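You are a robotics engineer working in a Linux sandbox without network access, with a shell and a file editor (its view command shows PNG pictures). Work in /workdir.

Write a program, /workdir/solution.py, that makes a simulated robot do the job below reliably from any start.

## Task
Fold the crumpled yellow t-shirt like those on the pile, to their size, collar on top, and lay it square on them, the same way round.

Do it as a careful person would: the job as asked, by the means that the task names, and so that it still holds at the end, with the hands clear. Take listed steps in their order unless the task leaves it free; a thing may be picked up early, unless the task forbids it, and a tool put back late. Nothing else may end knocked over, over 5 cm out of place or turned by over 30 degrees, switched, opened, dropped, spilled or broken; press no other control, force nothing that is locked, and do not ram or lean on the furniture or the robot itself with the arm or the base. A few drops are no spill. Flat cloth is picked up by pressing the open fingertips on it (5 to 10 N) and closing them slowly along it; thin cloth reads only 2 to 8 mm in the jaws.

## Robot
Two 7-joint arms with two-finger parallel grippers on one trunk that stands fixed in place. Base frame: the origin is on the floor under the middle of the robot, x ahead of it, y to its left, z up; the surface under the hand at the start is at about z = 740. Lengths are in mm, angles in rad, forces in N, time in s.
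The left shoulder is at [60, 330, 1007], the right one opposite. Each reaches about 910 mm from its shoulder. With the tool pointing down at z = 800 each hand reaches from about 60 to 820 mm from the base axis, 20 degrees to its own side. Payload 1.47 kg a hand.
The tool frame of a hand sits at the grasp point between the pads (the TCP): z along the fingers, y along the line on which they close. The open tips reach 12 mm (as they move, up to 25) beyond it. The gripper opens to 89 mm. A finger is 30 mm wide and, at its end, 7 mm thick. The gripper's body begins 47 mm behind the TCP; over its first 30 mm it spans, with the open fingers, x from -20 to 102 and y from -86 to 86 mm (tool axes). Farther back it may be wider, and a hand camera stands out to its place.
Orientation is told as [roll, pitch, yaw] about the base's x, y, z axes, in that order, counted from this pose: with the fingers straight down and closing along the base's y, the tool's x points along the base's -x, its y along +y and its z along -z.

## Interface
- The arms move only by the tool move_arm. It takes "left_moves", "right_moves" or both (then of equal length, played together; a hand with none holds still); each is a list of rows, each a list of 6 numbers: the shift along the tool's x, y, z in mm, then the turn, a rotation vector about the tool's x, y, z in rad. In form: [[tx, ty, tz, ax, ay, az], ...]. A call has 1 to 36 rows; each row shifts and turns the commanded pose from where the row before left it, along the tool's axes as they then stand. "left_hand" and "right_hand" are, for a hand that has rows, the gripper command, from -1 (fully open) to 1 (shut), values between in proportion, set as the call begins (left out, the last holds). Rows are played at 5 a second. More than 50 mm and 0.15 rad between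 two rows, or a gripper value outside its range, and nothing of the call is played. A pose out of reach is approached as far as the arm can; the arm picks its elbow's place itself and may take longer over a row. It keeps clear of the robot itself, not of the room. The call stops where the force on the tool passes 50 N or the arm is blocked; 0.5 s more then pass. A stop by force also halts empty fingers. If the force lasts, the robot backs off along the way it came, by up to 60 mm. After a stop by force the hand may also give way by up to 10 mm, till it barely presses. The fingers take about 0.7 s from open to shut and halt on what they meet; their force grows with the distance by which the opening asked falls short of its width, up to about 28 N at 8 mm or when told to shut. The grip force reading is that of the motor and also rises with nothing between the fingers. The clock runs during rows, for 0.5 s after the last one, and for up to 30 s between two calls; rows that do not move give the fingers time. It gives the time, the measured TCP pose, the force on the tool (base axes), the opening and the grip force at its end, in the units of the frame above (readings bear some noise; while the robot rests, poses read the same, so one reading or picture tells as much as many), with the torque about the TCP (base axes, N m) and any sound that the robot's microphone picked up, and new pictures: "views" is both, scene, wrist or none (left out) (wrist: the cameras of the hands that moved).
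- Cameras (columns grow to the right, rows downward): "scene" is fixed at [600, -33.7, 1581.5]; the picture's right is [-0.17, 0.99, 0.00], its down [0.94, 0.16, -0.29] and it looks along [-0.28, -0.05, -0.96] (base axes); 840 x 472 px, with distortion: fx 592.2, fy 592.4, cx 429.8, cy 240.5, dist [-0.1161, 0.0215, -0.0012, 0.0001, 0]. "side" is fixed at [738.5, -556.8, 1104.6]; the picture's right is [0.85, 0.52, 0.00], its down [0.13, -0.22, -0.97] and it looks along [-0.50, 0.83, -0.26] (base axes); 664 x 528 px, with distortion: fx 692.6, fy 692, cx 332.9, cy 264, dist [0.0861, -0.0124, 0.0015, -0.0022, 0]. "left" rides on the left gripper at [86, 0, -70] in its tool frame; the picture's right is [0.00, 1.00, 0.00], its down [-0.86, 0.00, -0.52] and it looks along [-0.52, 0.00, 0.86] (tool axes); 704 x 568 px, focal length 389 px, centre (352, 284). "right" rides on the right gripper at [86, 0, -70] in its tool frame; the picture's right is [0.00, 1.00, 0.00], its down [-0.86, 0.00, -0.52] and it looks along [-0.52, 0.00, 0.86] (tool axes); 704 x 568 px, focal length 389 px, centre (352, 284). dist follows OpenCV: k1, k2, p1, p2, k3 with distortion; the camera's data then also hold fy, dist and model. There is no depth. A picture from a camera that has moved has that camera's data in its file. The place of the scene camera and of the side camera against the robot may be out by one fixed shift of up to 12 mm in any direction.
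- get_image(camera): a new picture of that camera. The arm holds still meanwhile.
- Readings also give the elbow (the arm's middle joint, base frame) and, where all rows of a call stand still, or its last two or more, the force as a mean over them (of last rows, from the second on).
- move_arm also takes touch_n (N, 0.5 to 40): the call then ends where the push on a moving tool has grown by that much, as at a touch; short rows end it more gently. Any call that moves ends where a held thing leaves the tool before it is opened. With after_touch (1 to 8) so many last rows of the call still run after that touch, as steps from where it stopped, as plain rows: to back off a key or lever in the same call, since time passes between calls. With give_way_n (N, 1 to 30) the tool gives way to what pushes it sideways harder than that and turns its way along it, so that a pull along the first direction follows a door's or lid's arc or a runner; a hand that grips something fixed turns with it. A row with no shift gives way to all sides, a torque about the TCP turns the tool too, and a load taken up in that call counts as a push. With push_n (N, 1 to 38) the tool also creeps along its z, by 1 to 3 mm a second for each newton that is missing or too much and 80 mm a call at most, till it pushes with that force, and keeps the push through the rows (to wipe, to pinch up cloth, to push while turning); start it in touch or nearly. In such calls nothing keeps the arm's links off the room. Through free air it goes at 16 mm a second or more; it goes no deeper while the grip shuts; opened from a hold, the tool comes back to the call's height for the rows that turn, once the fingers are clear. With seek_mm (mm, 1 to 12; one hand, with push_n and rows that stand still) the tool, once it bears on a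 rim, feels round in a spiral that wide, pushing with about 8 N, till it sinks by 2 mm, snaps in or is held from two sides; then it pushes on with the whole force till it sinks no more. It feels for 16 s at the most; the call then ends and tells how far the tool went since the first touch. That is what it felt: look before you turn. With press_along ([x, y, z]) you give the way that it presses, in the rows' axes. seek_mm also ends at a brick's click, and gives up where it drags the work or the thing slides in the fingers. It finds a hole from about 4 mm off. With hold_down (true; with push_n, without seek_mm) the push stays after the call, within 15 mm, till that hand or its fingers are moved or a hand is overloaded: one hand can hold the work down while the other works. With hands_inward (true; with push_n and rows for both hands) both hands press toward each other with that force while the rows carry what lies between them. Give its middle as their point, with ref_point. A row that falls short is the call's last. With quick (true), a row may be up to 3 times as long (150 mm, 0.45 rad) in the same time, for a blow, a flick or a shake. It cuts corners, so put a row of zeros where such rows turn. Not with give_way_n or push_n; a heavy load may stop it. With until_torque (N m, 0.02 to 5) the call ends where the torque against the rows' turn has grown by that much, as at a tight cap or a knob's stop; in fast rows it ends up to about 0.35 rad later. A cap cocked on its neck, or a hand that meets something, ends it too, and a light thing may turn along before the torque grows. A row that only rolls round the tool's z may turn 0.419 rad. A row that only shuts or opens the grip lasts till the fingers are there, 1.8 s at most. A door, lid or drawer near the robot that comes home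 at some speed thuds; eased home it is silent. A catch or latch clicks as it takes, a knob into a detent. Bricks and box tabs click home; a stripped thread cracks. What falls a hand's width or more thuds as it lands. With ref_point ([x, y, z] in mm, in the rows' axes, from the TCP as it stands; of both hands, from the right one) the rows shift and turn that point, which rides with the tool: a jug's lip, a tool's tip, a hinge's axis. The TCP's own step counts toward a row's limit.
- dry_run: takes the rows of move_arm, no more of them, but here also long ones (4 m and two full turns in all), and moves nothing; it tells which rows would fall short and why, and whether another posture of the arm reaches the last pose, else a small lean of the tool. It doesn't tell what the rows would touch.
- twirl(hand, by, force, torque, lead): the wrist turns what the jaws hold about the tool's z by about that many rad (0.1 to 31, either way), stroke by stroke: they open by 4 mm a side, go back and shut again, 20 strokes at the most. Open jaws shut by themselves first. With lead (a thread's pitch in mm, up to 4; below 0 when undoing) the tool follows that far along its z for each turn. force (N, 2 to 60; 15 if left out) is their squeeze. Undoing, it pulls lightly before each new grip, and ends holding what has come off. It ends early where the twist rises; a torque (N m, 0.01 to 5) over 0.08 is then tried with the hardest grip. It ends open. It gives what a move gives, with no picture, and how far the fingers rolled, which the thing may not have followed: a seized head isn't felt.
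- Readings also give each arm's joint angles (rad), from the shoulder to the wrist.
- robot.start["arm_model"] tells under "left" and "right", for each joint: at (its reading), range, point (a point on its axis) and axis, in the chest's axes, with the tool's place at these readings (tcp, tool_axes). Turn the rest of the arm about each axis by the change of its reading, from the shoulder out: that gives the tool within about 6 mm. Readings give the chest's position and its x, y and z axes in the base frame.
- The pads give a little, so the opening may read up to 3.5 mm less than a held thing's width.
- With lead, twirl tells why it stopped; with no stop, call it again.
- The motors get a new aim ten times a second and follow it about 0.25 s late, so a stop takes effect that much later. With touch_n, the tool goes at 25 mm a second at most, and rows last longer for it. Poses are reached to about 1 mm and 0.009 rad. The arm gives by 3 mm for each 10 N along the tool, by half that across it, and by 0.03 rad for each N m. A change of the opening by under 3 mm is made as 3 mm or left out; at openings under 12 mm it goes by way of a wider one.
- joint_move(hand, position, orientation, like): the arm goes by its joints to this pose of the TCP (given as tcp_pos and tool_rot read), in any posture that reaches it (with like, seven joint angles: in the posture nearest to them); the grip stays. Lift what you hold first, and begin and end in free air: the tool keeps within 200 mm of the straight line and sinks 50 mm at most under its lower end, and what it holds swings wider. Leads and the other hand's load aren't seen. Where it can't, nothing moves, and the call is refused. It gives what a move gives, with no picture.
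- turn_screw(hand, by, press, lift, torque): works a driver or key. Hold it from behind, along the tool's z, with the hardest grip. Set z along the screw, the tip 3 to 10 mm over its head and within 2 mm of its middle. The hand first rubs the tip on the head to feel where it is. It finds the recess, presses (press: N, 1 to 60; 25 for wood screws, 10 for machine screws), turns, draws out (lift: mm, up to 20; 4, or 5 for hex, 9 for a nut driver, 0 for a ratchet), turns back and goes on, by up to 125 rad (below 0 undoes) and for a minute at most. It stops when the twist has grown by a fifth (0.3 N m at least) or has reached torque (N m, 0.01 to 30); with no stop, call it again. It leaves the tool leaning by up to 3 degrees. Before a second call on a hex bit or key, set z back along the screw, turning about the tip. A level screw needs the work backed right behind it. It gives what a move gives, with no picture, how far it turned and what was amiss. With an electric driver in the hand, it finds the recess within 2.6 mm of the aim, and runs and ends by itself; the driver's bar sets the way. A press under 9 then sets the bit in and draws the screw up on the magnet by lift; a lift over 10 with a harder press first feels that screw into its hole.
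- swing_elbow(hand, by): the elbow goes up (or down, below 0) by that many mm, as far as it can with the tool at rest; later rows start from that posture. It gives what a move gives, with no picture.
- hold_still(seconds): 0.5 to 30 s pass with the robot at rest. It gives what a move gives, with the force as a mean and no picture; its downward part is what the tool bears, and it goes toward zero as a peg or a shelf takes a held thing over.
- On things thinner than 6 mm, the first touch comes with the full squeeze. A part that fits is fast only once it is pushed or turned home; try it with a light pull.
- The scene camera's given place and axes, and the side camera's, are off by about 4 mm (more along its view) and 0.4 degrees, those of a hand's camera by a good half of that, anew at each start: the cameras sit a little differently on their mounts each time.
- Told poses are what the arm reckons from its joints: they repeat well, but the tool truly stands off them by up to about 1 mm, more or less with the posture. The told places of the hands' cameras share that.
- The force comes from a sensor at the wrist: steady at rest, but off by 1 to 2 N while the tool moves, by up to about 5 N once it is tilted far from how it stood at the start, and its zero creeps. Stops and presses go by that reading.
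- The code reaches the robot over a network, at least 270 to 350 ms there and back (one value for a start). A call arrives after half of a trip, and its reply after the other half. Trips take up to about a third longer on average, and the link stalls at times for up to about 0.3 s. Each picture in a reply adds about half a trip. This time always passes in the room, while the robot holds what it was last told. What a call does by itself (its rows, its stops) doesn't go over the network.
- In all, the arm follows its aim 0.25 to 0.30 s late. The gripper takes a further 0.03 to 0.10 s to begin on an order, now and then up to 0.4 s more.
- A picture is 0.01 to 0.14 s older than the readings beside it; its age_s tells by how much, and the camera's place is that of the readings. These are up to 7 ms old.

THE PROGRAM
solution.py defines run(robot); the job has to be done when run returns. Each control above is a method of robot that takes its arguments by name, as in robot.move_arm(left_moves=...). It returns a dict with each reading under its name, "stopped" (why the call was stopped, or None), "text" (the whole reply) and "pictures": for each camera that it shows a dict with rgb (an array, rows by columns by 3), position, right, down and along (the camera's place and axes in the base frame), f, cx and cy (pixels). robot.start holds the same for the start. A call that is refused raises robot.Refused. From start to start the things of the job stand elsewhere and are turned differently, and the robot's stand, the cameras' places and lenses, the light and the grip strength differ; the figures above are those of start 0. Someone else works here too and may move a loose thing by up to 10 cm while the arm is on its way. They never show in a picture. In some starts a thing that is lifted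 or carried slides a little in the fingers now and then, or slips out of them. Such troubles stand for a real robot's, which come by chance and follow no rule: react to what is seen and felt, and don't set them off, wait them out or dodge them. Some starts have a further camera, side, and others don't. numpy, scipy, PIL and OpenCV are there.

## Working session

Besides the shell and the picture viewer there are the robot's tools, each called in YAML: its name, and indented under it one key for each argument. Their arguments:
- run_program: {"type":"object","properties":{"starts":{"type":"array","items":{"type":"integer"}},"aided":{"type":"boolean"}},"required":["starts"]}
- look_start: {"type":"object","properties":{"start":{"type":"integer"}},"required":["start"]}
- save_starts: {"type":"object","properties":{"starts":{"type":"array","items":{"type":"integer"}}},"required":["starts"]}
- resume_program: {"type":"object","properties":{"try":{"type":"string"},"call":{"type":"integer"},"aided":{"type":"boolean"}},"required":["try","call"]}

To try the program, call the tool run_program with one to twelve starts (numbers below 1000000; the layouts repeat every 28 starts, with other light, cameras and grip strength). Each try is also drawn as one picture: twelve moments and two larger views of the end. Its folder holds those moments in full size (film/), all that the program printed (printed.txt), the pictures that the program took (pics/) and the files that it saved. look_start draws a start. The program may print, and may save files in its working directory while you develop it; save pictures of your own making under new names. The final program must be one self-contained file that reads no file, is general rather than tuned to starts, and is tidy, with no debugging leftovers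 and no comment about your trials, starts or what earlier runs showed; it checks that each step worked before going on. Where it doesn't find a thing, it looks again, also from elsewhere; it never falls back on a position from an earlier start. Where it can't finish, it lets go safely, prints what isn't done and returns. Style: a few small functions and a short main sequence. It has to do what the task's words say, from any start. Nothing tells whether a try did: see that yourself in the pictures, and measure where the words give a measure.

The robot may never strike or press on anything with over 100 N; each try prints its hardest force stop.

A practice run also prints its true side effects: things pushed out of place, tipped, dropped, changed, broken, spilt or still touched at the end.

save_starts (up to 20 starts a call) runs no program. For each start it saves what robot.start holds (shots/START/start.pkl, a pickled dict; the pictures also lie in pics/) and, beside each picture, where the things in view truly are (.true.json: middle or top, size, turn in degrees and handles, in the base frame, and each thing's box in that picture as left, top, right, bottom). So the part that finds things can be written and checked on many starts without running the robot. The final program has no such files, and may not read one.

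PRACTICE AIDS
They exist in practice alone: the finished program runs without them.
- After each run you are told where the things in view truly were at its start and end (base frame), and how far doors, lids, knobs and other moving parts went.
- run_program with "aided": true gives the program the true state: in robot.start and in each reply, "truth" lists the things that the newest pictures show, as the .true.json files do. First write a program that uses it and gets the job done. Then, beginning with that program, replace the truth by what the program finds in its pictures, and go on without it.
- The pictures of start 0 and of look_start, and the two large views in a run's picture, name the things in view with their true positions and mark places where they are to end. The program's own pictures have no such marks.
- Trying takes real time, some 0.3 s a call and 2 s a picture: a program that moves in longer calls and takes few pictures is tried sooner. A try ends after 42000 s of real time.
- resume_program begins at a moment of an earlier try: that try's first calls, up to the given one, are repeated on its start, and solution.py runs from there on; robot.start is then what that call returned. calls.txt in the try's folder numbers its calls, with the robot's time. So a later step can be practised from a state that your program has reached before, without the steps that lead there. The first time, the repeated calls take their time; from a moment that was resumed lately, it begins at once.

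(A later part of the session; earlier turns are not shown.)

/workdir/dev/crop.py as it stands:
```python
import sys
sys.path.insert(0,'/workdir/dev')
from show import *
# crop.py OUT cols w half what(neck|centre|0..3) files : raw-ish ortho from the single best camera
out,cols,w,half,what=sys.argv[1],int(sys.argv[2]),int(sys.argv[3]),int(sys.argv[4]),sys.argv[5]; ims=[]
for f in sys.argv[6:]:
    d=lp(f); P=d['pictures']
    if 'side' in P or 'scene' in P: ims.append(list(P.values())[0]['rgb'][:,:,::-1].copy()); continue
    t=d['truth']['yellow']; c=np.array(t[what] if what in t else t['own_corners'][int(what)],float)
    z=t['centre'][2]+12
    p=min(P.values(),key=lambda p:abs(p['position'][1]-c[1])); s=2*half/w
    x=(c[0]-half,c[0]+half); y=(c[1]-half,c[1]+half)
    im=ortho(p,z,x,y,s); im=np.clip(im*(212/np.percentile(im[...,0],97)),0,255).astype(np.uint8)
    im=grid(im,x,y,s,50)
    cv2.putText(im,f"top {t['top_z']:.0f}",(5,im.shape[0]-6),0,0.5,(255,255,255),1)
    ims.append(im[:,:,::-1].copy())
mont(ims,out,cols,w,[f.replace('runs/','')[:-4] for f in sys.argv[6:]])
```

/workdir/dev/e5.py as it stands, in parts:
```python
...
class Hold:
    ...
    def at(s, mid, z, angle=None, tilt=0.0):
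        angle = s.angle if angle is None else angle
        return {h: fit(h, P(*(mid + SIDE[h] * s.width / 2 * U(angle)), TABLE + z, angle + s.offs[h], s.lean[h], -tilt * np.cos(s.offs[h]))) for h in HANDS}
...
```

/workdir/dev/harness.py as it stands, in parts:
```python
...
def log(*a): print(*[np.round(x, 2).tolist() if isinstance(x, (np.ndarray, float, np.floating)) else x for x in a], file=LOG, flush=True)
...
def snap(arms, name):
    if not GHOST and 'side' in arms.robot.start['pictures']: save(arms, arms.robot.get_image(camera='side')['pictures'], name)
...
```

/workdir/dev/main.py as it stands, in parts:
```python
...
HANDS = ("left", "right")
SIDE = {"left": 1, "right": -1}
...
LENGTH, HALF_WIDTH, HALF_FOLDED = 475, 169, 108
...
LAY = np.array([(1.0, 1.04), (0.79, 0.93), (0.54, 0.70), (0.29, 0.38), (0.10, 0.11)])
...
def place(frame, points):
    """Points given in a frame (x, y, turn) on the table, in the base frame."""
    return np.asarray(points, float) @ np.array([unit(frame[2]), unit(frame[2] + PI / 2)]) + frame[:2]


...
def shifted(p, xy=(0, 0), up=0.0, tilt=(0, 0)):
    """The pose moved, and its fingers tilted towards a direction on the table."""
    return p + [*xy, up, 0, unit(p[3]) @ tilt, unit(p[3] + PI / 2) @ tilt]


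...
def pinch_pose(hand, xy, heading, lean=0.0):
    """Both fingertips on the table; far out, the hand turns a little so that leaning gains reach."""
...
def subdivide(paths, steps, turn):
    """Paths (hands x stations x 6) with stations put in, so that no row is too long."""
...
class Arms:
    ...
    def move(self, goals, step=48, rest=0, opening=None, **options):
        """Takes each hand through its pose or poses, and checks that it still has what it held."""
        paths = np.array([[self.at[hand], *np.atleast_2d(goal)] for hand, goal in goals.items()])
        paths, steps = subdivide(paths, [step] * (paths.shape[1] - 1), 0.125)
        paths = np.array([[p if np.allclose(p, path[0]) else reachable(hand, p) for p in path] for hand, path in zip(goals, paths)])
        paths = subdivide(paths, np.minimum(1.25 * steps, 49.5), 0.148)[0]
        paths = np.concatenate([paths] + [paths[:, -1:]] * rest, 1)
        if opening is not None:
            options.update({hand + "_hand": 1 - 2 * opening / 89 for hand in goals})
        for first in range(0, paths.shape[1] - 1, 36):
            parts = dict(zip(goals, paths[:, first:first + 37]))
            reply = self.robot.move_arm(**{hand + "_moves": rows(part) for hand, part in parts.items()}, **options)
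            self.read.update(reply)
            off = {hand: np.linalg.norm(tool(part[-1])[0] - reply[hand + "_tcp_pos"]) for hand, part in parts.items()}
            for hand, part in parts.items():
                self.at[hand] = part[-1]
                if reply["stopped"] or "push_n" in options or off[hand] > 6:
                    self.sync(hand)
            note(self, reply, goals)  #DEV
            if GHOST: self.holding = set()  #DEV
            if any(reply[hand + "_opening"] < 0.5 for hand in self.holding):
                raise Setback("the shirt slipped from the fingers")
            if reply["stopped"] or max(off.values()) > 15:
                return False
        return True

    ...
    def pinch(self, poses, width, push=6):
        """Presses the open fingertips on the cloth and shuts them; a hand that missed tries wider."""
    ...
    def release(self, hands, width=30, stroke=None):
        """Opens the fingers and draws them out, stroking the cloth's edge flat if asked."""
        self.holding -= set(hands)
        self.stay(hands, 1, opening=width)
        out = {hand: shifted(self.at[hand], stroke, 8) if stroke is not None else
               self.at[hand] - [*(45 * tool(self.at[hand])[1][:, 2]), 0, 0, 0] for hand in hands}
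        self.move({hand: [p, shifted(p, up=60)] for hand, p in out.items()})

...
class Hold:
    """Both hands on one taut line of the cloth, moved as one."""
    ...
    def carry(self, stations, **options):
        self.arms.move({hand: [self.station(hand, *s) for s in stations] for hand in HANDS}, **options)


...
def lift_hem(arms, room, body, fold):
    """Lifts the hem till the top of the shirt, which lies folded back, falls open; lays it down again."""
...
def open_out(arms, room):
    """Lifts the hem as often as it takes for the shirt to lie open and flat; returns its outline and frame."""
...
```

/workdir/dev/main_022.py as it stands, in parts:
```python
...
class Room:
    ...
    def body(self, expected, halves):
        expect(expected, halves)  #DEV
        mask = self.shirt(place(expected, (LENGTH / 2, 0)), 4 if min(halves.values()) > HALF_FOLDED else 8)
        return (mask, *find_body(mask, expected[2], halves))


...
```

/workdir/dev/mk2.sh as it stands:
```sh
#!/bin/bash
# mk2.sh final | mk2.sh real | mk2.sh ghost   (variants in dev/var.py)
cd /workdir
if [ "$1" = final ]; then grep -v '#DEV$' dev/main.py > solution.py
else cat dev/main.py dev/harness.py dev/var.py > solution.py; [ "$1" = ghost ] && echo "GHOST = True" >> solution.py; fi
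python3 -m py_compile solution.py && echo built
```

```bash
cd /workdir && sed -n 420,663p dev/main.py; echo ------; cat dev/harness.py; echo ------; cat dev/var.py
```

```text
    start, drag = np.array([max(room.near + 80, 320, 230 - 0.7 * across), across]), 0.6
    arms.go({"right": pose((380, min(start[1] - 330, xy[1] - 330, -300)), 360, 0.8, 0.2)})
    arms.pinch({"left": pinch_pose("left", xy, nearest(way, 0))}, 40)
    arms.move({"left": [shifted(arms.at["left"], up=100), pose(start, 600, 0.1, 1)]}, rest=2)
    arms.move({"left": [pose(start + far * unit(drag), *rest) for far, *rest in ((185, 555, 0.4, 1), (370, 480, 0.6, 1), (560, 370, 0.2, 0.85))]}, step=40)
    expect('tail', start + 330 * unit(drag))  #DEV
    points = GRID[room.shirt(start + 330 * unit(drag), hands=["right"], apart=230, lean=0.6)]
    xy, way = tip(points, points @ unit(drag + PI + 0.8))
    p = pinch_pose("right", xy, nearest(way, 0.8, PI), 0.25)
    arms.go({"right": shifted(p, (-40, -130), 130)})
    arms.pinch({"right": p}, 40)


def lay_out(arms, room):
    """Stretches the shirt between its sleeves and lays it down towards the robot."""
    end, drop = np.array([max(room.collar[0] + 100, room.near + 80), room.collar[1]]), 355
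    hold = Hold(arms)
    hold.grips = {hand: (nearest(PI / 2, heading, PI), 0) for hand, (heading, _) in hold.grips.items()}
    hold.width = min(hold.width, 430)
    if GHOST: hold.width = 430  #DEV
    arms.move({hand: [shifted(arms.at[hand], up=70 * (hand == "right")), hold.station(hand, end + (260, 0), drop + 20)] for hand in HANDS})
    if GHOST: arms.move({hand: shifted(arms.at[hand], (0, SIDE[hand] * 35)) for hand in HANDS})  #DEV
    if GHOST: return hold.__setattr__('width', 495), hold.carry([(end + (left * (drop + 25), 0), high * drop) for left, high in LAY] + [(end, 14)]), arms.release(HANDS)  #DEV
    arms.move({hand: shifted(arms.at[hand], (0, SIDE[hand] * 130)) for hand in HANDS}, step=5, touch_n=3)
    hold.width = Hold(arms, 5).width
    log('width', hold.width)  #DEV
    hold.carry([(end + (left * (drop + 25), 0), high * drop) for left, high in LAY] + [(end, 14)], step=40)
    arms.release(HANDS)


def lift_hem(arms, room, body, fold):
    """Lifts the hem till the top of the shirt, which lies folded back, falls open; lays it down again."""
    arms.pinch({hand: pinch_pose(hand, place(body, (LENGTH - 20, SIDE[hand] * 148)), body[2], 0.2) for hand in HANDS}, 32)
    hold, end = Hold(arms, -2), room.collar + (LENGTH - 20, 0)
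    top, height = place(body, (fold - 10, 0)), (LENGTH - 40 - fold) / LAY[0, 1]
    hold.carry([(hold.middle + left * (top - hold.middle), 8 + high * height, hold.turn) for left, high in LAY[::-1]], step=35, rest=3)
    hold.carry([(end + left * (top - end), high * height, left * hold.turn) for left, high in LAY[1:]] + [(end, 14)], step=35)
    arms.release(HANDS)


def open_out(arms, room):
    """Lifts the hem as often as it takes for the shirt to lie open and flat; returns its outline and frame."""
    for lifts in range(4):
        expect(*((np.r_[room.collar, 0], [169, 169]) if lifts else ('laid', np.r_[room.collar - (40, 0), 0])))  #DEV
        pictures = arms.look(room.collar + (250, 0))
        mask = patch(pictures, "shirt", 4, room.clear)
        body, miss = find_body(mask, 0)
        if miss > 8:
            raise Crosswise("the shirt didn't spread out")
        inside = within(body, GRID[mask])
        fold = inside[np.abs(inside[:, 1]) < 60, 0].min()
        log('fold', fold, inside[:, 1].max(), inside[:, 1].min())  #DEV
        if fold < 65 and miss < 6:
            body = find_body(mask, body[2], 240)[0]
            break
        if lifts == 3:
            raise Setback("the shirt doesn't lie flat")
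        lift_hem(arms, room, body, max(fold, 100))
    if not GHOST: log('print', int((colours(pictures[0], 4)["print"] & mask).sum() * 4))  #DEV
    if any((colours(picture, 4)["print"] & mask).sum() * CELL ** 2 > 1500 for picture in pictures):
        raise Crosswise("the shirt lies front up")
    if min(inside[:, 1].max(), -inside[:, 1].min()) < HALF_WIDTH + 25:
        raise Setback("a sleeve is tucked away")
    return mask, body


def arc(p, line, out, share, rise, tilt=0.0):
    """The pose after that share of half a turn about a fold line; out points from the line to the pose."""
    radius, angle = (p[:2] - line) @ out, share * PI
    p = turned(p, 2 * share * (nearest(bearing(out) + PI / 2, p[3], PI) - p[3]))
    tilt -= share * place([0, 0, p[3]], p[4:]) @ out
    p = shifted(p, radius * (np.cos(angle) - 1) * out, tilt=tilt * out)
    p[2] = TABLE + 8 + 0.85 * radius * np.sin(angle) + (rise - 8) * share
    return p


def swing(p, body, side, half, shares, tilt):
    """The poses that turn a side of the shirt over, so that half is left of its width."""
    return [arc(p, place(body, (0, side * half)), side * unit(body[2] + PI / 2), share, 24, tilt * share) for share in shares]


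def corner_pose(hand, mask, body, side):
    """Where the hand pinches the side's edge, as near to the hem as it reaches with ease."""
    for along in (450, 435, 420):
        edge = reach_across(mask, body, side, along - 12, along + 12)
        p = pinch_pose(hand, place(body, (along, side * (edge - 18))), body[2], 0.1)
        if p[4] < 0.6:
            break
    log('corner', along, p[3:], spare_reach(hand, p))  #DEV
    return p


def fold_side(arms, mask, body, side, drag):
    """Turns one side over by its sleeve and, if in reach, its hem corner, after drawing the shirt that far to this side."""
    near, far = HANDS[::side]
    out = side * unit(body[2] + PI / 2)
    points = GRID[mask][within(body, GRID[mask])[:, 0] < 230]
    sleeve = tip(points, points @ (out - 0.3 * unit(body[2])), 25)[0]
    grips = {near: pinch_pose(near, sleeve, body[2], np.interp(sleeve[0], (300, 400, 500), (0, 0.25, 0.6))), far: corner_pose(far, mask, body, side)}
    if grips[far][4] > 0.6 and not drag:
        del grips[far]
        arms.go({far: pose(place(body, (330, -side * 330)), 300, body[2], 0.3)})
    arms.pinch(grips, 36, 7.5)
    shares, half = np.linspace(0.15, 1, 8), 120 if far in grips else 113
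    paths = {near: swing(arms.at[near], body, side, half, np.minimum(shares, 0.75), -0.25), far: swing(arms.at[far], body, side, 100, shares, 0.7)}
    landing = swing(shifted(arms.at[near], drag * out), body + [*(drag * out), 0], side, half, (0.87, 1), 0.55)
    arms.move({hand: [paths[hand][0]] + [shifted(p, drag * out) for p in paths[hand]] for hand in grips}, step=25)
    snap(arms, 'over')  #DEV
    if far in grips:
        arms.release([far])
        arms.go({far: pose(place(body, (330, -side * 330)), 300, body[2], 0.3)})
    arms.move({near: landing}, step=25)
    arms.release([near], stroke=-25 * out)
    return body + [*(drag * out), 0]


def fold_corner(arms, mask, body, side):
    """Turns a hem corner over that still lies open."""
    hand = HANDS[side < 0]
    arms.pinch({hand: corner_pose(hand, mask, body, side)}, 36, 7.5)
    arms.move({hand: swing(arms.at[hand], body, side, 92, np.linspace(0.15, 1, 8), 0.7)}, step=25)
    arms.release([hand])


def fold_sides(arms, room, mask, body):
    first = -1 if body[1] > -10 else 1
    goal = np.clip(first * 45, room.pile[1] + 290, room.left - 185)
    for side, drag in ((first, max(first * (goal - body[1]), 0)), (-first, 0)):
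        body = fold_side(arms, mask, body, side, drag)
        for tries in range(3):
            expect(body, [169 if s == -first == -side else 103 for s in (1, -1)])  #DEV
            mask = room.shirt(place(body, (LENGTH / 2, 0)), 8)
            if side == first:
                body = find_body(mask, body[2], 240, [-side])[0]
            log('reach', [round(reach_across(mask, body, side, u - 25, u + 25)) for u in range(50, 460, 50)])  #DEV
            if reach_across(mask, body, side, 380, LENGTH) < HALF_FOLDED + 15:
                break
            if tries == 2:
                raise Setback("a hem corner didn't fold over")
            fold_corner(arms, mask, body, side)
        if reach_across(mask, body, side, 0, 380) > HALF_FOLDED + 25:
            raise Setback("a sleeve didn't fold over")
    return mask, body


def fold_half(arms, mask, body):
    """Turns the hem over onto the collar."""
    body, edges = centre_line(mask, body, 70, LENGTH - 25)
    arms.pinch({hand: pinch_pose(hand, place(body, (LENGTH - 22, edge - SIDE[hand] * 24)), body[2] - SIDE[hand] * PI / 2, 0.55)
                for hand, edge in zip(HANDS, edges[-1])}, 38, 7)
    line, out, start = place(body, (263, 0)), unit(body[2]), dict(arms.at)
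    arms.move({hand: [arc(start[hand], line, out, share, 46) for share in np.linspace(0, 1, 9)[1:]] for hand in HANDS}, step=25)
    snap(arms, 'half')  #DEV
    arms.release(HANDS)
    return body


def slide_pile(arms, room, by):
    """Pushes the pile sideways by its foot, with the open fingers; to the right they reach in under what lies on it."""
    way, skew, lean, height, contact = (1, -0.06, 0, -5, 131) if by > 0 else (-1, 0.11, 0.75, 4, 110)
    start, end = (pose(room.pile[:2] + (0, y - way * contact), height, way * PI / 2 + skew, lean) for y in (-45 * way, by))
    arms.go({"right": shifted(start, up=140)}, opening=89)
    arms.move({"right": start})
    arms.move({"right": end}, step=14)
    snap(arms, 'slid')  #DEV
    arms.move({"right": [shifted(end, (0, -way * 45)), shifted(end, (0, -way * 45), 140)]})
    room.pile, room.slid = room.pile + (0, by, 0), room.slid + by
    if GHOST: D['slid'] = room.slid  #DEV


def fetch_pile(arms, room):
    """Slides the pile to where the left hand reaches over all of it."""
    arms.go({"left": view_pose("left", (450, max(room.pile[1] + 400, 0)), 150, 0.33)})
    room.find_pile(room.pile[:2])
    for shift in range(0, 300, 10):
        if spare_reach("left", reachable("left", pose(room.pile[:2] + (135, 85 + shift), 300, -PI / 2, 0.6))) > 24:
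            break
    if shift:
        slide_pile(arms, room, shift + 20)
        room.find_pile(room.pile[:2])


def stack(arms, room, body):
    """Lifts the packet by its fold and lays it on the pile from the far edge to the near one."""
    expect('packet', body)  #DEV
    mask = room.shirt(place(body, (160, 0)), 15)
    spine = np.percentile(within(body, GRID[mask])[:, 0], 99)
    body, edges = centre_line(mask, body, 80, spine - 15)
    log('spine', spine)  #DEV
    grips = {hand: place(body, (spine - 12, edge - inset)) for hand, edge, inset in zip(HANDS, edges[-1], (30, -22))}
    arms.go({"right": pose(grips["right"] - (60, 100), 260, 0.3 - PI / 2)})
    arms.pinch({hand: pinch_pose(hand, grips[hand], body[2] - PI / 2, lean) for hand, lean in zip(HANDS, (0.42, -0.1))}, 44, 7)
    hold = Hold(arms, -3)
    hold.carry([(hold.middle - back * unit(body[2]), height, hold.turn) for back, height in ((20, 90), (60, 190), (100, 300))], step=30, rest=2)
    snap(arms, 'spine')  #DEV
    hold.grips["left"] += (0, 0.22)

    def station(left, height):
        return place(room.pile, (252 * left - 98, edges[-1].mean() - 5)), PILE_HEIGHT + height, room.pile[2], 0.7 * (1 - left)

    hold.carry([station(1, 268)], step=30, rest=3)
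    hold.carry([station(left, 8 + high * 234) for left, high in LAY] + [station(0, 24)], step=25)
    snap(arms, 'on')  #DEV
    arms.release(HANDS, 36)
    arms.move({"left": shifted(arms.at["left"], (0, 100), 80)})
    arms.go({"left": pose((480, max(room.pile[1] + 550, 150)), 360, -PI / 2, 0.3)})


def inspect_pile(arms, room):
    """Checks that the packet has the pile's size and place, and that nothing sticks out."""
    expect('packet', np.r_[place(room.pile, (-120, 0)), room.pile[2]])  #DEV
    mask = room.shirt(room.pile[:2], PILE_HEIGHT + 12, hands=["right"], apart=0)
    inside = within(room.pile, GRID[mask])
    low, high = np.percentile(inside, [0.05, 99.95], 0)
    log('onpile', low, high)  #DEV
    centre_line(mask, room.pile, -80, 80)


def fold_and_stack(arms, room, leftward):
    take_sleeves(arms, room, leftward)
    lay_out(arms, room)
    mask, body = open_out(arms, room)
    mask, body = fold_sides(arms, room, mask, body)
    body = fold_half(arms, mask, body)
    fetch_pile(arms, room)
    stack(arms, room, body)
    inspect_pile(arms, room)
    if room.slid:
        slide_pile(arms, room, -room.slid)
    arms.look(room.pile[:2], ["right"], 0)  #DEV
    snap(arms, 'end')  #DEV


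def run(robot):
    arms = Arms(robot)
    room, leftward = Room(arms), 0.1
    for _ in range(V['attempts']):
        try:
            return fold_and_stack(arms, room, leftward)
        except Setback as why:
            print("Not done:", why)
            log('      ! setback', why)  #DEV
            leftward = -1 if isinstance(why, Crosswise) else 0.1
            arms.release(HANDS)
------

# ======== dev harness
import time, pickle, os, re, inspect
LOG = open('log.txt', 'a')
def log(*a): print(*[np.round(x, 2).tolist() if isinstance(x, (np.ndarray, float, np.floating)) else x for x in a], file=LOG, flush=True)
START = int((re.findall(r'start(\d+)', os.getcwd()) or [0])[0]); LAYOUT = START % 28
PILES={0:(491,-438),1:(491,-338),2:(541,-338),3:(491,-538),4:(541,-488),5:(491,-338),6:(541,-338),7:(441,-88),8:(491,-438),9:(441,-488),10:(491,-638),11:(491,-438),12:(441,-338),13:(591,-438),14:(491,-238),15:(491,-438),16:(541,-388),17:(441,-388),18:(491,-638),19:(491,-438),20:(491,-488),21:(441,-188),22:(441,-288),23:(591,-538),24:(441,-388),25:(491,-438),26:(591,-438),27:(641,-288)}
HEAPS={0: [562, -3, 540, 141], 1: [471, 67, 450, 211], 2: [632, 141, 648, 287], 3: [516, -102, 565, 35], 4: [522, -3, 507, 143], 5: [496, 166, 501, 312], 6: [533, 54, 526, 200], 7: [487, 427, 527, 568], 8: [483, -25, 492, 120], 9: [428, -56, 420, 90], 10: [554, -242, 545, -96], 11: [583, -15, 606, 130], 12: [484, 50, 461, 194], 13: [581, -29, 596, 117], 14: [471, 208, 438, 350], 15: [520, -47, 480, 94], 16: [561, 4, 604, 144], 17: [553, 94, 503, 231], 18: [572, -162, 621, -24], 19: [462, -10, 412, 127], 20: [475, -86, 416, 48], 21: [472, 316, 452, 460], 22: [410, 160, 458, 298], 23: [598, -144, 624, 0], 24: [508, 65, 566, 199], 25: [473, -4, 530, 130], 26: [594, -13, 647, 123], 27: [645, 217, 638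, 363]}
D = dict(n=0, k=0, t0=time.time(), truth={}, expect=None)
def where():
    names = [f.function for f in inspect.stack(0)[1:]]
    names = names[:names.index('job')] if 'job' in names else names
    return '.'.join(n for n in names[::-1] if n not in ('note', 'move', 'keep', 'stay', 'carry', 'shirt', 'search', 'run', 'snap', 'fold_and_stack') and n[0] != '<')
def take(rep):
    for t in rep.get('truth') or []: D['truth'][t['name'].replace('folded ', '').split()[0]] = t
def note(arms, rep, hands, text=True):
    L = arms.read
    log(f"[{D['n']}] {'L%d ' % LAYOUT if GHOST else ''}{where()} t={L['t']}",
        *[f"| {h[0]} {np.round(arms.at[h][:3]).astype(int).tolist()} {np.round(arms.at[h][3:],2).tolist()} F{L[h+'_ft_force']} o{L[h+'_opening']}" + f" J{np.round(L[h+'_joint angles'],1).tolist()}"  for h in hands])
    extra = [l for l in rep.get('text', '').split('\n') if text and not l.startswith(('left_', 'right_', 't:', 'chest')) and 'joints allow' not in l and 'so far' not in l and 'as much as was asked' not in l]
    if extra: log('      !', ' / '.join(extra).replace('out of reach, approached as far as the arm can', '')[:400])
    y = D['truth'].get('yellow')
    if y and not GHOST: log('      truth', np.array(y['own_corners']).astype(int).tolist(), 'neck', np.array(y['neck']).astype(int).tolist(), 'top', y['top_z'], 'open', y['lies_open'])
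def save(arms, pictures, name):
    D['k'] += 1
    pics = {c: dict(p, rgb=cv2.imencode('.jpg', p['rgb'], [1, 97])[1]) for c, p in pictures.items()}
    pickle.dump(dict(pictures=pics, truth=D['truth'], call=D['n'], pose=arms.at), open(f"v{D['k']:02d}_{name}.pkl", 'wb'))
def keep(arms, pictures):
    if not GHOST: save(arms, dict(zip(HANDS[-len(pictures):], pictures)), ([w for w in where().split('.') if w not in ('look', '')] or ['final'])[-1].strip('_'))
def snap(arms, name):
    if not GHOST and 'side' in arms.robot.start['pictures']: save(arms, arms.robot.get_image(camera='side')['pictures'], name)
def expect(*a): D['expect'] = a
PATTERN = np.array([(14, 0), (11, 30), (0, 58), (10, 65), (52, 155), (90, 217), (135, 261), (212, 205), (201, 172)], float)
def ghost_mask(kind):
    e = D['expect']; m = np.zeros(GRID.shape[:2], np.uint8)
    if kind == 'pile': poly = place([*PILES[LAYOUT], 0], [(116, 105), (116, -105), (-116, -105), (-116, 105)]) + (0, D['slid'])
    elif kind == 'mat': poly = place([*PILES[LAYOUT], 0], [(449, 843), (449, -172), (-251, -172), (-251, 843)])
    elif isinstance(e[0], str) and e[0] == 'heap':
        c, t = np.array(HEAPS[LAYOUT], float).reshape(2, 2); poly = place([*c, bearing(t - c)], [(146, 0), (0, 100), (-100, 0), (0, -100)])
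    elif isinstance(e[0], str) and e[0] == 'tail': poly = place([*e[1], 0.6], [(-20, 0), (100, 70), (100, -70)])
    elif isinstance(e[0], str) and e[0] == 'laid': poly = place(e[1], [(140, 250), (200, 169), (475, 169), (475, -169), (200, -169), (140, -250)])
    elif isinstance(e[0], str): poly = place(e[1], [(0, 108), (240, 108), (240, -108), (0, -108)])
    else:
        half = {s: np.array([*PATTERN, (475, 169)] if h > 150 else [*PATTERN[:4], (30, h), (475, h)]) * [1, s] for s, h in zip((1, -1), e[1])}
        poly = place(e[0], np.vstack([half[1], half[-1][::-1]]))
    cv2.fillPoly(m, [np.int32(np.round((poly - GRID[0, 0]) / CELL))[:, ::-1].copy()], 1)
    return m > 0
class Proxy:
    def __init__(s, r): s.r = r; s.start = r.start; s.Refused = r.Refused; take(r.start)
    def __getattr__(s, name):
        def call(**kw):
            rep = getattr(s.r, name)(**kw); D['n'] += 1; take(rep); return rep
        return call
_run = run
def job(robot): _run(robot)
def run(robot):
    global LAYOUT, TABLE, PILE_HEIGHT
    log('variant', V); p = Proxy(robot)
    if not GHOST: return job(p)
    TABLE = 810.0; PILE_HEIGHT = 20.0
    for LAYOUT in GHOSTS[START]:
        D['slid'] = 0; job(p); p.start = dict(p.start, **{k: v for k, v in p.get_image(camera='left').items() if k != 'pictures'})
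        p.start.update({k: v for k, v in p.hold_still(seconds=0.5).items() if k != 'pictures'})
GHOST = False
------
ORDER = [0, 1, 2, 4, 5, 6, 8, 9, 11, 12, 16, 17]
K = ORDER.index(START) if START in ORDER else START
V = dict(attempts=1)
GHOSTS = {}
LIFTS = [dict(dz=-20, du=-10, step=49, rest=0), dict(dz=-25, du=-50, step=110, rest=2), dict(dz=25, du=-10, step=35, rest=3),
         dict(dz=55, du=10, step=35, rest=3), dict(dz=-50, du=-35, step=35, rest=3), dict(dz=15, du=45, step=35, rest=3)]
def lift_hem2(arms, room, body, fold, dz, du, step, rest):
    arms.pinch({hand: pinch_pose(hand, place(body, (LENGTH - 20, SIDE[hand] * 148)), body[2], 0.2) for hand in HANDS}, 32)
    hold, end = Hold(arms, -2), room.collar + (LENGTH - 20, 0)
    top, height = place(body, (fold + du, 0)), (LENGTH - 20 - min(fold, 140) + dz) / LAY[0, 1]
    up = [(hold.middle + left * (top - hold.middle), 8 + high * height, hold.turn) for left, high in LAY[::-1]]
    down = [(end + left * (top - end), high * height, left * hold.turn) for left, high in LAY[1:]] + [(end, 14)]
    if step > 50:
        hold.carry(up[:2], step=35)
        paths = {hand: [arms.at[hand]] + [reachable(hand, hold.station(hand, *s)) for s in up[2:] + up[-1:] * rest] for hand in HANDS}
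        try:
            rep = arms.robot.move_arm(**{hand + '_moves': rows(p) for hand, p in paths.items()}, quick=True)
            arms.read.update(rep); arms.at.update({hand: p[-1] for hand, p in paths.items()})
            if rep['stopped']: [arms.sync(h) for h in HANDS]
            note(arms, rep, HANDS)
        except arms.robot.Refused as e:
            log('      ! refused', e); hold.carry(up[2:], step=49, rest=rest)
    elif rest: hold.carry(up, step=step, rest=rest)
    else: down = up + down
    if rest: snap(arms, 'top')
    hold.carry(down, step=min(step, 49) if not rest else 35)
    arms.release(HANDS)
def flat_look(arms, room):
    pictures = arms.look(room.collar + (250, 0))
    mask = patch(pictures, "shirt", 4, room.clear)
    body, miss = find_body(mask, 0)
    ins = within(body, GRID[mask])
    tops = [int(ins[np.abs(ins[:, 1] - v) < 10, 0].min(initial=400)) for v in (150, 100, 50, 0, -50, -100, -150)]
    pr = max(int((colours(p, 4)["print"] & mask).sum() * 4) for p in pictures)
    log('tops', tops, int(ins[:, 1].max()), int(ins[:, 1].min()), 'print', pr)
    if miss > 8: raise Crosswise('not spread')
    return body, ins[np.abs(ins[:, 1]) < 60, 0].min(), pr
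def _run(robot):
    arms = Arms(robot); room = Room(arms); leftward = 0.1
    for c in range(3):
        try:
            take_sleeves(arms, room, leftward); lay_out(arms, room)
            body, fold, _ = flat_look(arms, room)
            v = (K + 2 * c + c // 2) % 6; log('lift', v)
            lift_hem2(arms, room, body, fold, **LIFTS[v])
            _, _, pr = flat_look(arms, room)
            leftward = -1 if pr > 1500 else 0.3
        except Setback as why:
            log('      ! setback', why); leftward = -1 if isinstance(why, Crosswise) else 0.1
            arms.release(HANDS)
```

```bash
cd /workdir && cp dev/main.py dev/main_026.py && cp dev/var.py dev/var_026.py && python3 - <<'EOF'
import re
s=open('dev/main.py').read()
s=s.replace('''        paths = np.array([[self.at[hand], *np.atleast_2d(goal)] for hand, goal in goals.items()])
        paths, steps = subdivide(paths, [step] * (paths.shape[1] - 1), 0.125)
''','''        paths, pace = np.array([[self.at[hand], *np.atleast_2d(goal)] for hand, goal in goals.items()]), 3 if "quick" in options else 1
        paths, steps = subdivide(paths, [step * pace] * (paths.shape[1] - 1), 0.125 * pace)
''')
s=s.replace('''        paths = subdivide(paths, np.minimum(1.25 * steps, 49.5), 0.148)[0]
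''','''        paths = subdivide(paths, np.minimum(1.25 * steps, 49.5 * pace), 0.148 * pace)[0]
''')
old=s[s.index('def lift_hem('):s.index('def open_out(')]
new='''def lift_hem(arms, room, body, fold):
    """Swings the hem up so that the top of the shirt, which lies folded back, flips open; lays it down again."""
    arms.pinch({hand: pinch_pose(hand, place(body, (LENGTH - 20, SIDE[hand] * 148)), body[2], 0.2) for hand in HANDS}, 32)
    hold, end = Hold(arms, -2), room.collar + (LENGTH - 20, 0)
    top, height = place(body, (fold - 50, 0)), (LENGTH - 45 - min(fold, 140)) / LAY[0, 1]
    rise = [(hold.middle + left * (top - hold.middle), 8 + high * height, hold.turn) for left, high in LAY[::-1]]
    hold.carry(rise[:2], step=35)
    hold.carry(rise[2:], rest=2, quick=True)
    snap(arms, 'top')  #DEV
    hold.carry([(end + left * (top - end), high * height, left * hold.turn) for left, high in LAY[1:]] + [(end, 14)], step=35)
    arms.release(HANDS)


'''
s=s.replace(old,new)
s=s.replace('''        log('fold', fold, inside[:, 1].max(), inside[:, 1].min())  #DEV
''','''        log('fold', fold, inside[:, 1].max(), inside[:, 1].min())  #DEV
        log('tops', [int(inside[np.abs(inside[:, 1] - v) < 10, 0].min(initial=400)) for v in (150, 100, 50, 0, -50, -100, -150)])  #DEV
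''')
s=s.replace('''    arms.move({"right": [shifted(end, (0, -way * 45)), shifted(end, (0, -way * 45), 140)]})
''','''    for up in (0, 60, 140):
        arms.move({"right": shifted(end, (0, -way * 45), up)})
''')
open('dev/main.py','w').write(s)
open('dev/var.py','w').write('''V = dict(attempts=1)
GHOSTS = {}
''')
EOF
cat dev/sum.sh; cat dev/bang.sh; dev/mk2.sh real
```

```text
#!/bin/bash
for d in $(ls -d /workdir/runs/$1_* | sort -t t -k3 -n); do echo ${d##*start} $(grep -E "^($2)" $d/log.txt | sed -E "s/np.float[0-9]+//g; s/([0-9]\.[0-9]{2})[0-9]+/\1/g; s/([0-9]{2})\.[0-9]+/\1/g; s/ +/ /g; s/'//g; s/, /,/g; s/: /:/g" | tr '\n' ' ' | cut -c1-${3:-300}); done
#!/bin/bash
for d in /workdir/runs/$1_*; do grep -v '^ *truth' $d/log.txt | grep -B1 -E '^ +!' | grep -v '^--' | sed -E 's/F\[[^]]*\] o[0-9.]+//g; s/ t=[0-9.]+//; s/the arm would meet/meets/g; s/; the commanded pose.*//; s/row [0-9]+ \(row/(row/g; s/, /,/g; s/  +/ /g' | if [ -z "$4" ]; then sed -E 's/J\[[^]]*\]//g'; else cat; fi | awk '/^ !/{print prev $0; prev=""; next}{prev=$0}' | cut -c1-${3:-250} | head -${2:-4} | sed "s/^/${d##*start}: /"; done
built
```

run_program:
  starts: [285,290,287,292,303,283,294,295,299,301,302,306]
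  aided: true

```text
start 285: the program ran to its end; ended at 282 s after 114 calls; force stops 0; side effects: none; picture: runs/027_start285/film.png
truly, at the start (base frame, mm): yellow t-shirt middle [496.0, 166.0, 766.0], its own corners (two of the hem, then the upper outer ends) [[440.0, 145.0, 746.0], [469.0, 191.0, 742.0], [505.0, 132.0, 741.0], [501.0, 312.0, 747.0]], the middle of its top edge [538.0, 202.0, 742.0], 20% lying open; folded teal t-shirt middle [491.0, -338.0, 771.0], turned -89.0 degrees; folded grey t-shirt middle [489.0, -346.0, 750.0], turned -91.0 degrees
truly, at the end (base frame, mm): yellow t-shirt middle [474.0, -337.0, 799.0], its own corners (two of the hem, then the upper outer ends) [[598.0, -274.0, 789.0], [563.0, -376.0, 786.0], [526.0, -320.0, 812.0], [508.0, -343.0, 788.0]], the middle of its top edge [577.0, -340.0, 786.0], 24% lying open

start 290: the program ran to its end; ended at 334 s after 132 calls; force stops 0; side effects: none; picture: runs/027_start290/film.png
truly, at the start (base frame, mm): yellow t-shirt middle [554.0, -242.0, 766.0], its own corners (two of the hem, then the upper outer ends) [[500.0, -267.0, 746.0], [524.0, -219.0, 742.0], [566.0, -275.0, 741.0], [545.0, -96.0, 747.0]], the middle of its top edge [592.0, -201.0, 742.0], 20% lying open; folded teal t-shirt middle [491.0, -638.0, 771.0], turned -89.0 degrees; folded grey t-shirt middle [489.0, -646.0, 750.0], turned -91.0 degrees
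truly, at the end (base frame, mm): yellow t-shirt middle [483.0, -639.0, 799.0], its own corners (two of the hem, then the upper outer ends) [[571.0, -588.0, 789.0], [584.0, -684.0, 791.0], [499.0, -643.0, 802.0], [536.0, -625.0, 803.0]], the middle of its top edge [594.0, -645.0, 783.0], 27% lying open; folded teal t-shirt middle [495.0, -636.0, 771.0], turned -89.0 degrees

start 287: the program ran to its end; ended at 291 s after 121 calls; force stops 0; side effects: none; picture: runs/027_start287/film.png
truly, at the start (base frame, mm): yellow t-shirt middle [487.0, 427.0, 766.0], its own corners (two of the hem, then the upper outer ends) [[428.0, 420.0, 746.0], [467.0, 458.0, 742.0], [487.0, 392.0, 741.0], [527.0, 568.0, 747.0]], the middle of its top edge [537.0, 453.0, 742.0], 20% lying open; folded teal t-shirt middle [441.0, -88.0, 771.0], turned -89.0 degrees; folded grey t-shirt middle [439.0, -96.0, 750.0], turned -91.0 degrees
truly, at the end (base frame, mm): yellow t-shirt middle [428.0, -89.0, 799.0], its own corners (two of the hem, then the upper outer ends) [[519.0, -28.0, 785.0], [495.0, -188.0, 791.0], [487.0, -75.0, 795.0], [451.0, -127.0, 786.0]], the middle of its top edge [563.0, -81.0, 780.0], 27% lying open

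start 292: the program ran to its end; ended at 272 s after 114 calls; force stops 0; side effects: none; picture: runs/027_start292/film.png
truly, at the start (base frame, mm): yellow t-shirt middle [484.0, 50.0, 766.0], its own corners (two of the hem, then the upper outer ends) [[433.0, 19.0, 746.0], [452.0, 69.0, 742.0], [499.0, 18.0, 741.0], [461.0, 194.0, 747.0]], the middle of its top edge [518.0, 94.0, 742.0], 20% lying open; folded teal t-shirt middle [441.0, -338.0, 771.0], turned -89.0 degrees; folded grey t-shirt middle [439.0, -346.0, 750.0], turned -91.0 degrees
truly, at the end (base frame, mm): yellow t-shirt middle [424.0, -340.0, 798.0], its own corners (two of the hem, then the upper outer ends) [[517.0, -299.0, 787.0], [518.0, -360.0, 785.0], [456.0, -298.0, 803.0], [454.0, -373.0, 797.0]], the middle of its top edge [540.0, -358.0, 783.0], 26% lying open

start 303: the program ran to its end; ended at 319 s after 133 calls; force stops 0; side effects: none; picture: runs/027_start303/film.png
truly, at the start (base frame, mm): yellow t-shirt middle [598.0, -144.0, 766.0], its own corners (two of the hem, then the upper outer ends) [[540.0, -156.0, 746.0], [574.0, -115.0, 742.0], [602.0, -178.0, 741.0], [624.0, 0.0, 747.0]], the middle of its top edge [645.0, -113.0, 742.0], 20% lying open; folded teal t-shirt middle [591.0, -538.0, 771.0], turned -89.0 degrees; folded grey t-shirt middle [589.0, -546.0, 750.0], turned -91.0 degrees
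truly, at the end (base frame, mm): yellow t-shirt middle [596.0, -523.0, 798.0], its own corners (two of the hem, then the upper outer ends) [[673.0, -495.0, 784.0], [672.0, -541.0, 787.0], [636.0, -535.0, 793.0], [653.0, -486.0, 807.0]], the middle of its top edge [721.0, -536.0, 781.0], 27% lying open; folded teal t-shirt middle [602.0, -525.0, 771.0], turned -90.0 degrees

start 283: the program ran to its end; ended at 334 s after 140 calls; force stops 0; side effects: none; picture: runs/027_start283/film.png
truly, at the start (base frame, mm): yellow t-shirt middle [516.0, -102.0, 766.0], its own corners (two of the hem, then the upper outer ends) [[456.0, -105.0, 746.0], [497.0, -70.0, 742.0], [513.0, -137.0, 741.0], [565.0, 35.0, 747.0]], the middle of its top edge [567.0, -80.0, 742.0], 20% lying open; folded teal t-shirt middle [491.0, -538.0, 771.0], turned -89.0 degrees; folded grey t-shirt middle [489.0, -546.0, 750.0], turned -91.0 degrees
truly, at the end (base frame, mm): yellow t-shirt middle [483.0, -531.0, 800.0], its own corners (two of the hem, then the upper outer ends) [[611.0, -434.0, 765.0], [539.0, -597.0, 786.0], [492.0, -574.0, 805.0], [528.0, -520.0, 798.0]], the middle of its top edge [603.0, -534.0, 783.0], 28% lying open; folded teal t-shirt middle [494.0, -532.0, 771.0], turned -88.0 degrees

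start 294: the program ran to its end; ended at 265 s after 110 calls; force stops 0; side effects: none; picture: runs/027_start294/film.png
truly, at the start (base frame, mm): yellow t-shirt middle [471.0, 208.0, 766.0], its own corners (two of the hem, then the upper outer ends) [[423.0, 174.0, 746.0], [438.0, 225.0, 742.0], [488.0, 178.0, 741.0], [438.0, 350.0, 747.0]], the middle of its top edge [502.0, 255.0, 742.0], 21% lying open; folded teal t-shirt middle [491.0, -238.0, 771.0], turned -89.0 degrees; folded grey t-shirt middle [489.0, -246.0, 750.0], turned -91.0 degrees
truly, at the end (base frame, mm): yellow t-shirt middle [481.0, -241.0, 797.0], its own corners (two of the hem, then the upper outer ends) [[591.0, -180.0, 788.0], [566.0, -274.0, 791.0], [536.0, -261.0, 809.0], [502.0, -244.0, 790.0]], the middle of its top edge [598.0, -242.0, 783.0], 27% lying open

start 295: the program ran to its end; ended at 279 s after 115 calls; force stops 0; side effects: none; picture: runs/027_start295/film.png
truly, at the start (base frame, mm): yellow t-shirt middle [520.0, -47.0, 766.0], its own corners (two of the hem, then the upper outer ends) [[472.0, -83.0, 746.0], [486.0, -31.0, 742.0], [538.0, -76.0, 741.0], [480.0, 94.0, 747.0]], the middle of its top edge [548.0, 1.0, 742.0], 20% lying open; folded teal t-shirt middle [491.0, -438.0, 771.0], turned -89.0 degrees; folded grey t-shirt middle [489.0, -446.0, 750.0], turned -91.0 degrees
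truly, at the end (base frame, mm): yellow t-shirt middle [478.0, -435.0, 797.0], its own corners (two of the hem, then the upper outer ends) [[582.0, -390.0, 793.0], [568.0, -470.0, 792.0], [518.0, -456.0, 798.0], [523.0, -418.0, 797.0]], the middle of its top edge [598.0, -428.0, 783.0], 26% lying open

start 299: the program ran to its end; ended at 272 s after 116 calls; force stops 0; side effects: none; picture: runs/027_start299/film.png
truly, at the start (base frame, mm): yellow t-shirt middle [462.0, -10.0, 766.0], its own corners (two of the hem, then the upper outer ends) [[418.0, -50.0, 746.0], [427.0, 3.0, 742.0], [483.0, -38.0, 741.0], [412.0, 127.0, 747.0]], the middle of its top edge [487.0, 40.0, 742.0], 21% lying open; folded teal t-shirt middle [491.0, -438.0, 771.0], turned -89.0 degrees; folded grey t-shirt middle [489.0, -446.0, 750.0], turned -91.0 degrees
truly, at the end (base frame, mm): yellow t-shirt middle [477.0, -440.0, 796.0], its own corners (two of the hem, then the upper outer ends) [[584.0, -400.0, 791.0], [564.0, -482.0, 787.0], [547.0, -473.0, 800.0], [508.0, -445.0, 791.0]], the middle of its top edge [603.0, -431.0, 784.0], 26% lying open

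start 301: the program ran to its end; ended at 294 s after 122 calls; force stops 0; side effects: none; picture: runs/027_start301/film.png
truly, at the start (base frame, mm): yellow t-shirt middle [472.0, 316.0, 766.0], its own corners (two of the hem, then the upper outer ends) [[420.0, 286.0, 746.0], [440.0, 336.0, 742.0], [486.0, 284.0, 741.0], [452.0, 460.0, 747.0]], the middle of its top edge [507.0, 359.0, 742.0], 20% lying open; folded teal t-shirt middle [441.0, -188.0, 771.0], turned -89.0 degrees; folded grey t-shirt middle [439.0, -196.0, 750.0], turned -91.0 degrees
truly, at the end (base frame, mm): yellow t-shirt middle [432.0, -194.0, 796.0], its own corners (two of the hem, then the upper outer ends) [[528.0, -133.0, 785.0], [513.0, -216.0, 786.0], [478.0, -166.0, 795.0], [462.0, -213.0, 791.0]], the middle of its top edge [562.0, -219.0, 782.0], 27% lying open

start 302: the program ran to its end; ended at 278 s after 113 calls; force stops 0; side effects: none; picture: runs/027_start302/film.png
truly, at the start (base frame, mm): yellow t-shirt middle [410.0, 160.0, 766.0], its own corners (two of the hem, then the upper outer ends) [[350.0, 157.0, 746.0], [391.0, 192.0, 742.0], [408.0, 125.0, 741.0], [458.0, 298.0, 747.0]], the middle of its top edge [461.0, 182.0, 742.0], 20% lying open; folded teal t-shirt middle [441.0, -288.0, 771.0], turned -89.0 degrees; folded grey t-shirt middle [439.0, -296.0, 750.0], turned -91.0 degrees
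truly, at the end (base frame, mm): yellow t-shirt middle [425.0, -289.0, 797.0], its own corners (two of the hem, then the upper outer ends) [[522.0, -260.0, 788.0], [514.0, -307.0, 786.0], [454.0, -255.0, 800.0], [446.0, -305.0, 789.0]], the middle of its top edge [556.0, -294.0, 783.0], 26% lying open

start 306: the program ran to its end; ended at 79 s after 33 calls; force stops 0; side effects: none; picture: runs/027_start306/film.png
truly, at the start (base frame, mm): yellow t-shirt middle [594.0, -13.0, 766.0], its own corners (two of the hem, then the upper outer ends) [[535.0, -14.0, 746.0], [577.0, 19.0, 742.0], [591.0, -48.0, 741.0], [647.0, 123.0, 747.0]], the middle of its top edge [646.0, 8.0, 742.0], 20% lying open; folded teal t-shirt middle [591.0, -438.0, 771.0], turned -89.0 degrees; folded grey t-shirt middle [589.0, -446.0, 750.0], turned -91.0 degrees
truly, at the end (base frame, mm): yellow t-shirt middle [480.0, -22.0, 749.0], its own corners (two of the hem, then the upper outer ends) [[594.0, -14.0, 742.0], [513.0, -220.0, 742.0], [630.0, -161.0, 741.0], [396.0, 234.0, 741.0]], the middle of its top edge [571.0, 105.0, 742.0], 50% lying open
Not done: the shirt didn't spread out
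```

```bash
cd /workdir && dev/sum.sh 027 'width|fold|tops|onpile|spine' 330; dev/bang.sh 027 3 200; python3 dev/crop.py /tmp/a.png 4 380 170 centre $(ls runs/027_start*/v*_final.pkl) && ls runs/027_start*/v*_final.pkl | sed 's/.*start//; s/\/.*//' | tr '\n' ' '
```

```text
283 width 496 fold 151 241 -267 tops [140,144,151,161,178,187,199] fold 6.61 248 -217 tops [59,34,12,18,24,51,72] spine 252 onpile [-127,-105] [121,123]
285 width 503 fold 131 245 -266 tops [122,123,131,140,151,157,166] fold -8.4 262 -257 tops [38,12,-8,3,-3,20,39] spine 240 onpile [-129,-109] [107,103]
287 width 513 fold 114 279 -266 tops [115,113,114,114,117,113,116] fold -14 267 -264 tops [39,9,-14,7,-13,10,38] spine 249 onpile [-124,-108] [122,102]
290 width 507 fold 133 265 -265 tops [129,128,133,139,144,148,153] fold 23 259 -258 tops [48,34,28,24,23,31,45] spine 241 onpile [-122,-112] [110,112]
292 width 511 fold 131 244 -269 tops [121,124,131,141,152,159,165] fold -11 254 -275 tops [40,12,-11,2,-9,10,26] spine 239 onpile [-126,-108] [112,99]
294 width 499 fold 138 256 -254 tops [129,131,138,145,154,160,167] fold -18 258 -267 tops [47,31,11,1,-18,5,24] spine 242 onpile [-123,-108] [117,106]
295 width 506 fold 152 256 -264 tops [146,148,152,158,165,170,175] fold -11 269 -256 tops [31,4,-9,0,-11,10,30] spine 241 onpile [-130,-99] [118,112]
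299 width 504 fold 135 241 -264 tops [125,127,135,144,153,162,171] fold -11 260 -261 tops [38,9,-8,2,-11,15,35] spine 246 onpile [-124,-106] [121,101]
301 width 509 fold 130 266 -271 tops [123,125,130,134,139,141,146] fold -10 269 -268 tops [36,11,-6,6,-10,10,34] spine 243 onpile [-125,-115] [121,93]
302 width 506 fold 120 276 -257 tops [118,119,120,122,123,125,132] fold -12 270 -261 tops [28,4,-11,1,-12,8,32] spine 242 onpile [-125,-104] [122,98]
303 width 473 fold 139 269 -241 tops [124,133,139,147,153,162,170] fold -9.94 215 -256 tops [21,6,-9,18,-1,12,28] spine 243 onpile [-117,-111] [121,107]
306 width 523
290: [14] take_sleeves | l [400,-231,1315] [0.17,1.35,-0.37]  ! left hand : (row 24: meets the other arm; short by 3.0 mm and 0.017 rad)
290: [125] slide_pile | r [489,-497,741] [-1.46,0.75,0.0]  ! stopped in row 1 (right hand): the held thing left the tool
306: body [157.12,-74.23,0.15] 11.239999771118164 ! setback the shirt didn't spread out
283 285 287 290 292 294 295 299 301 302 303 
```

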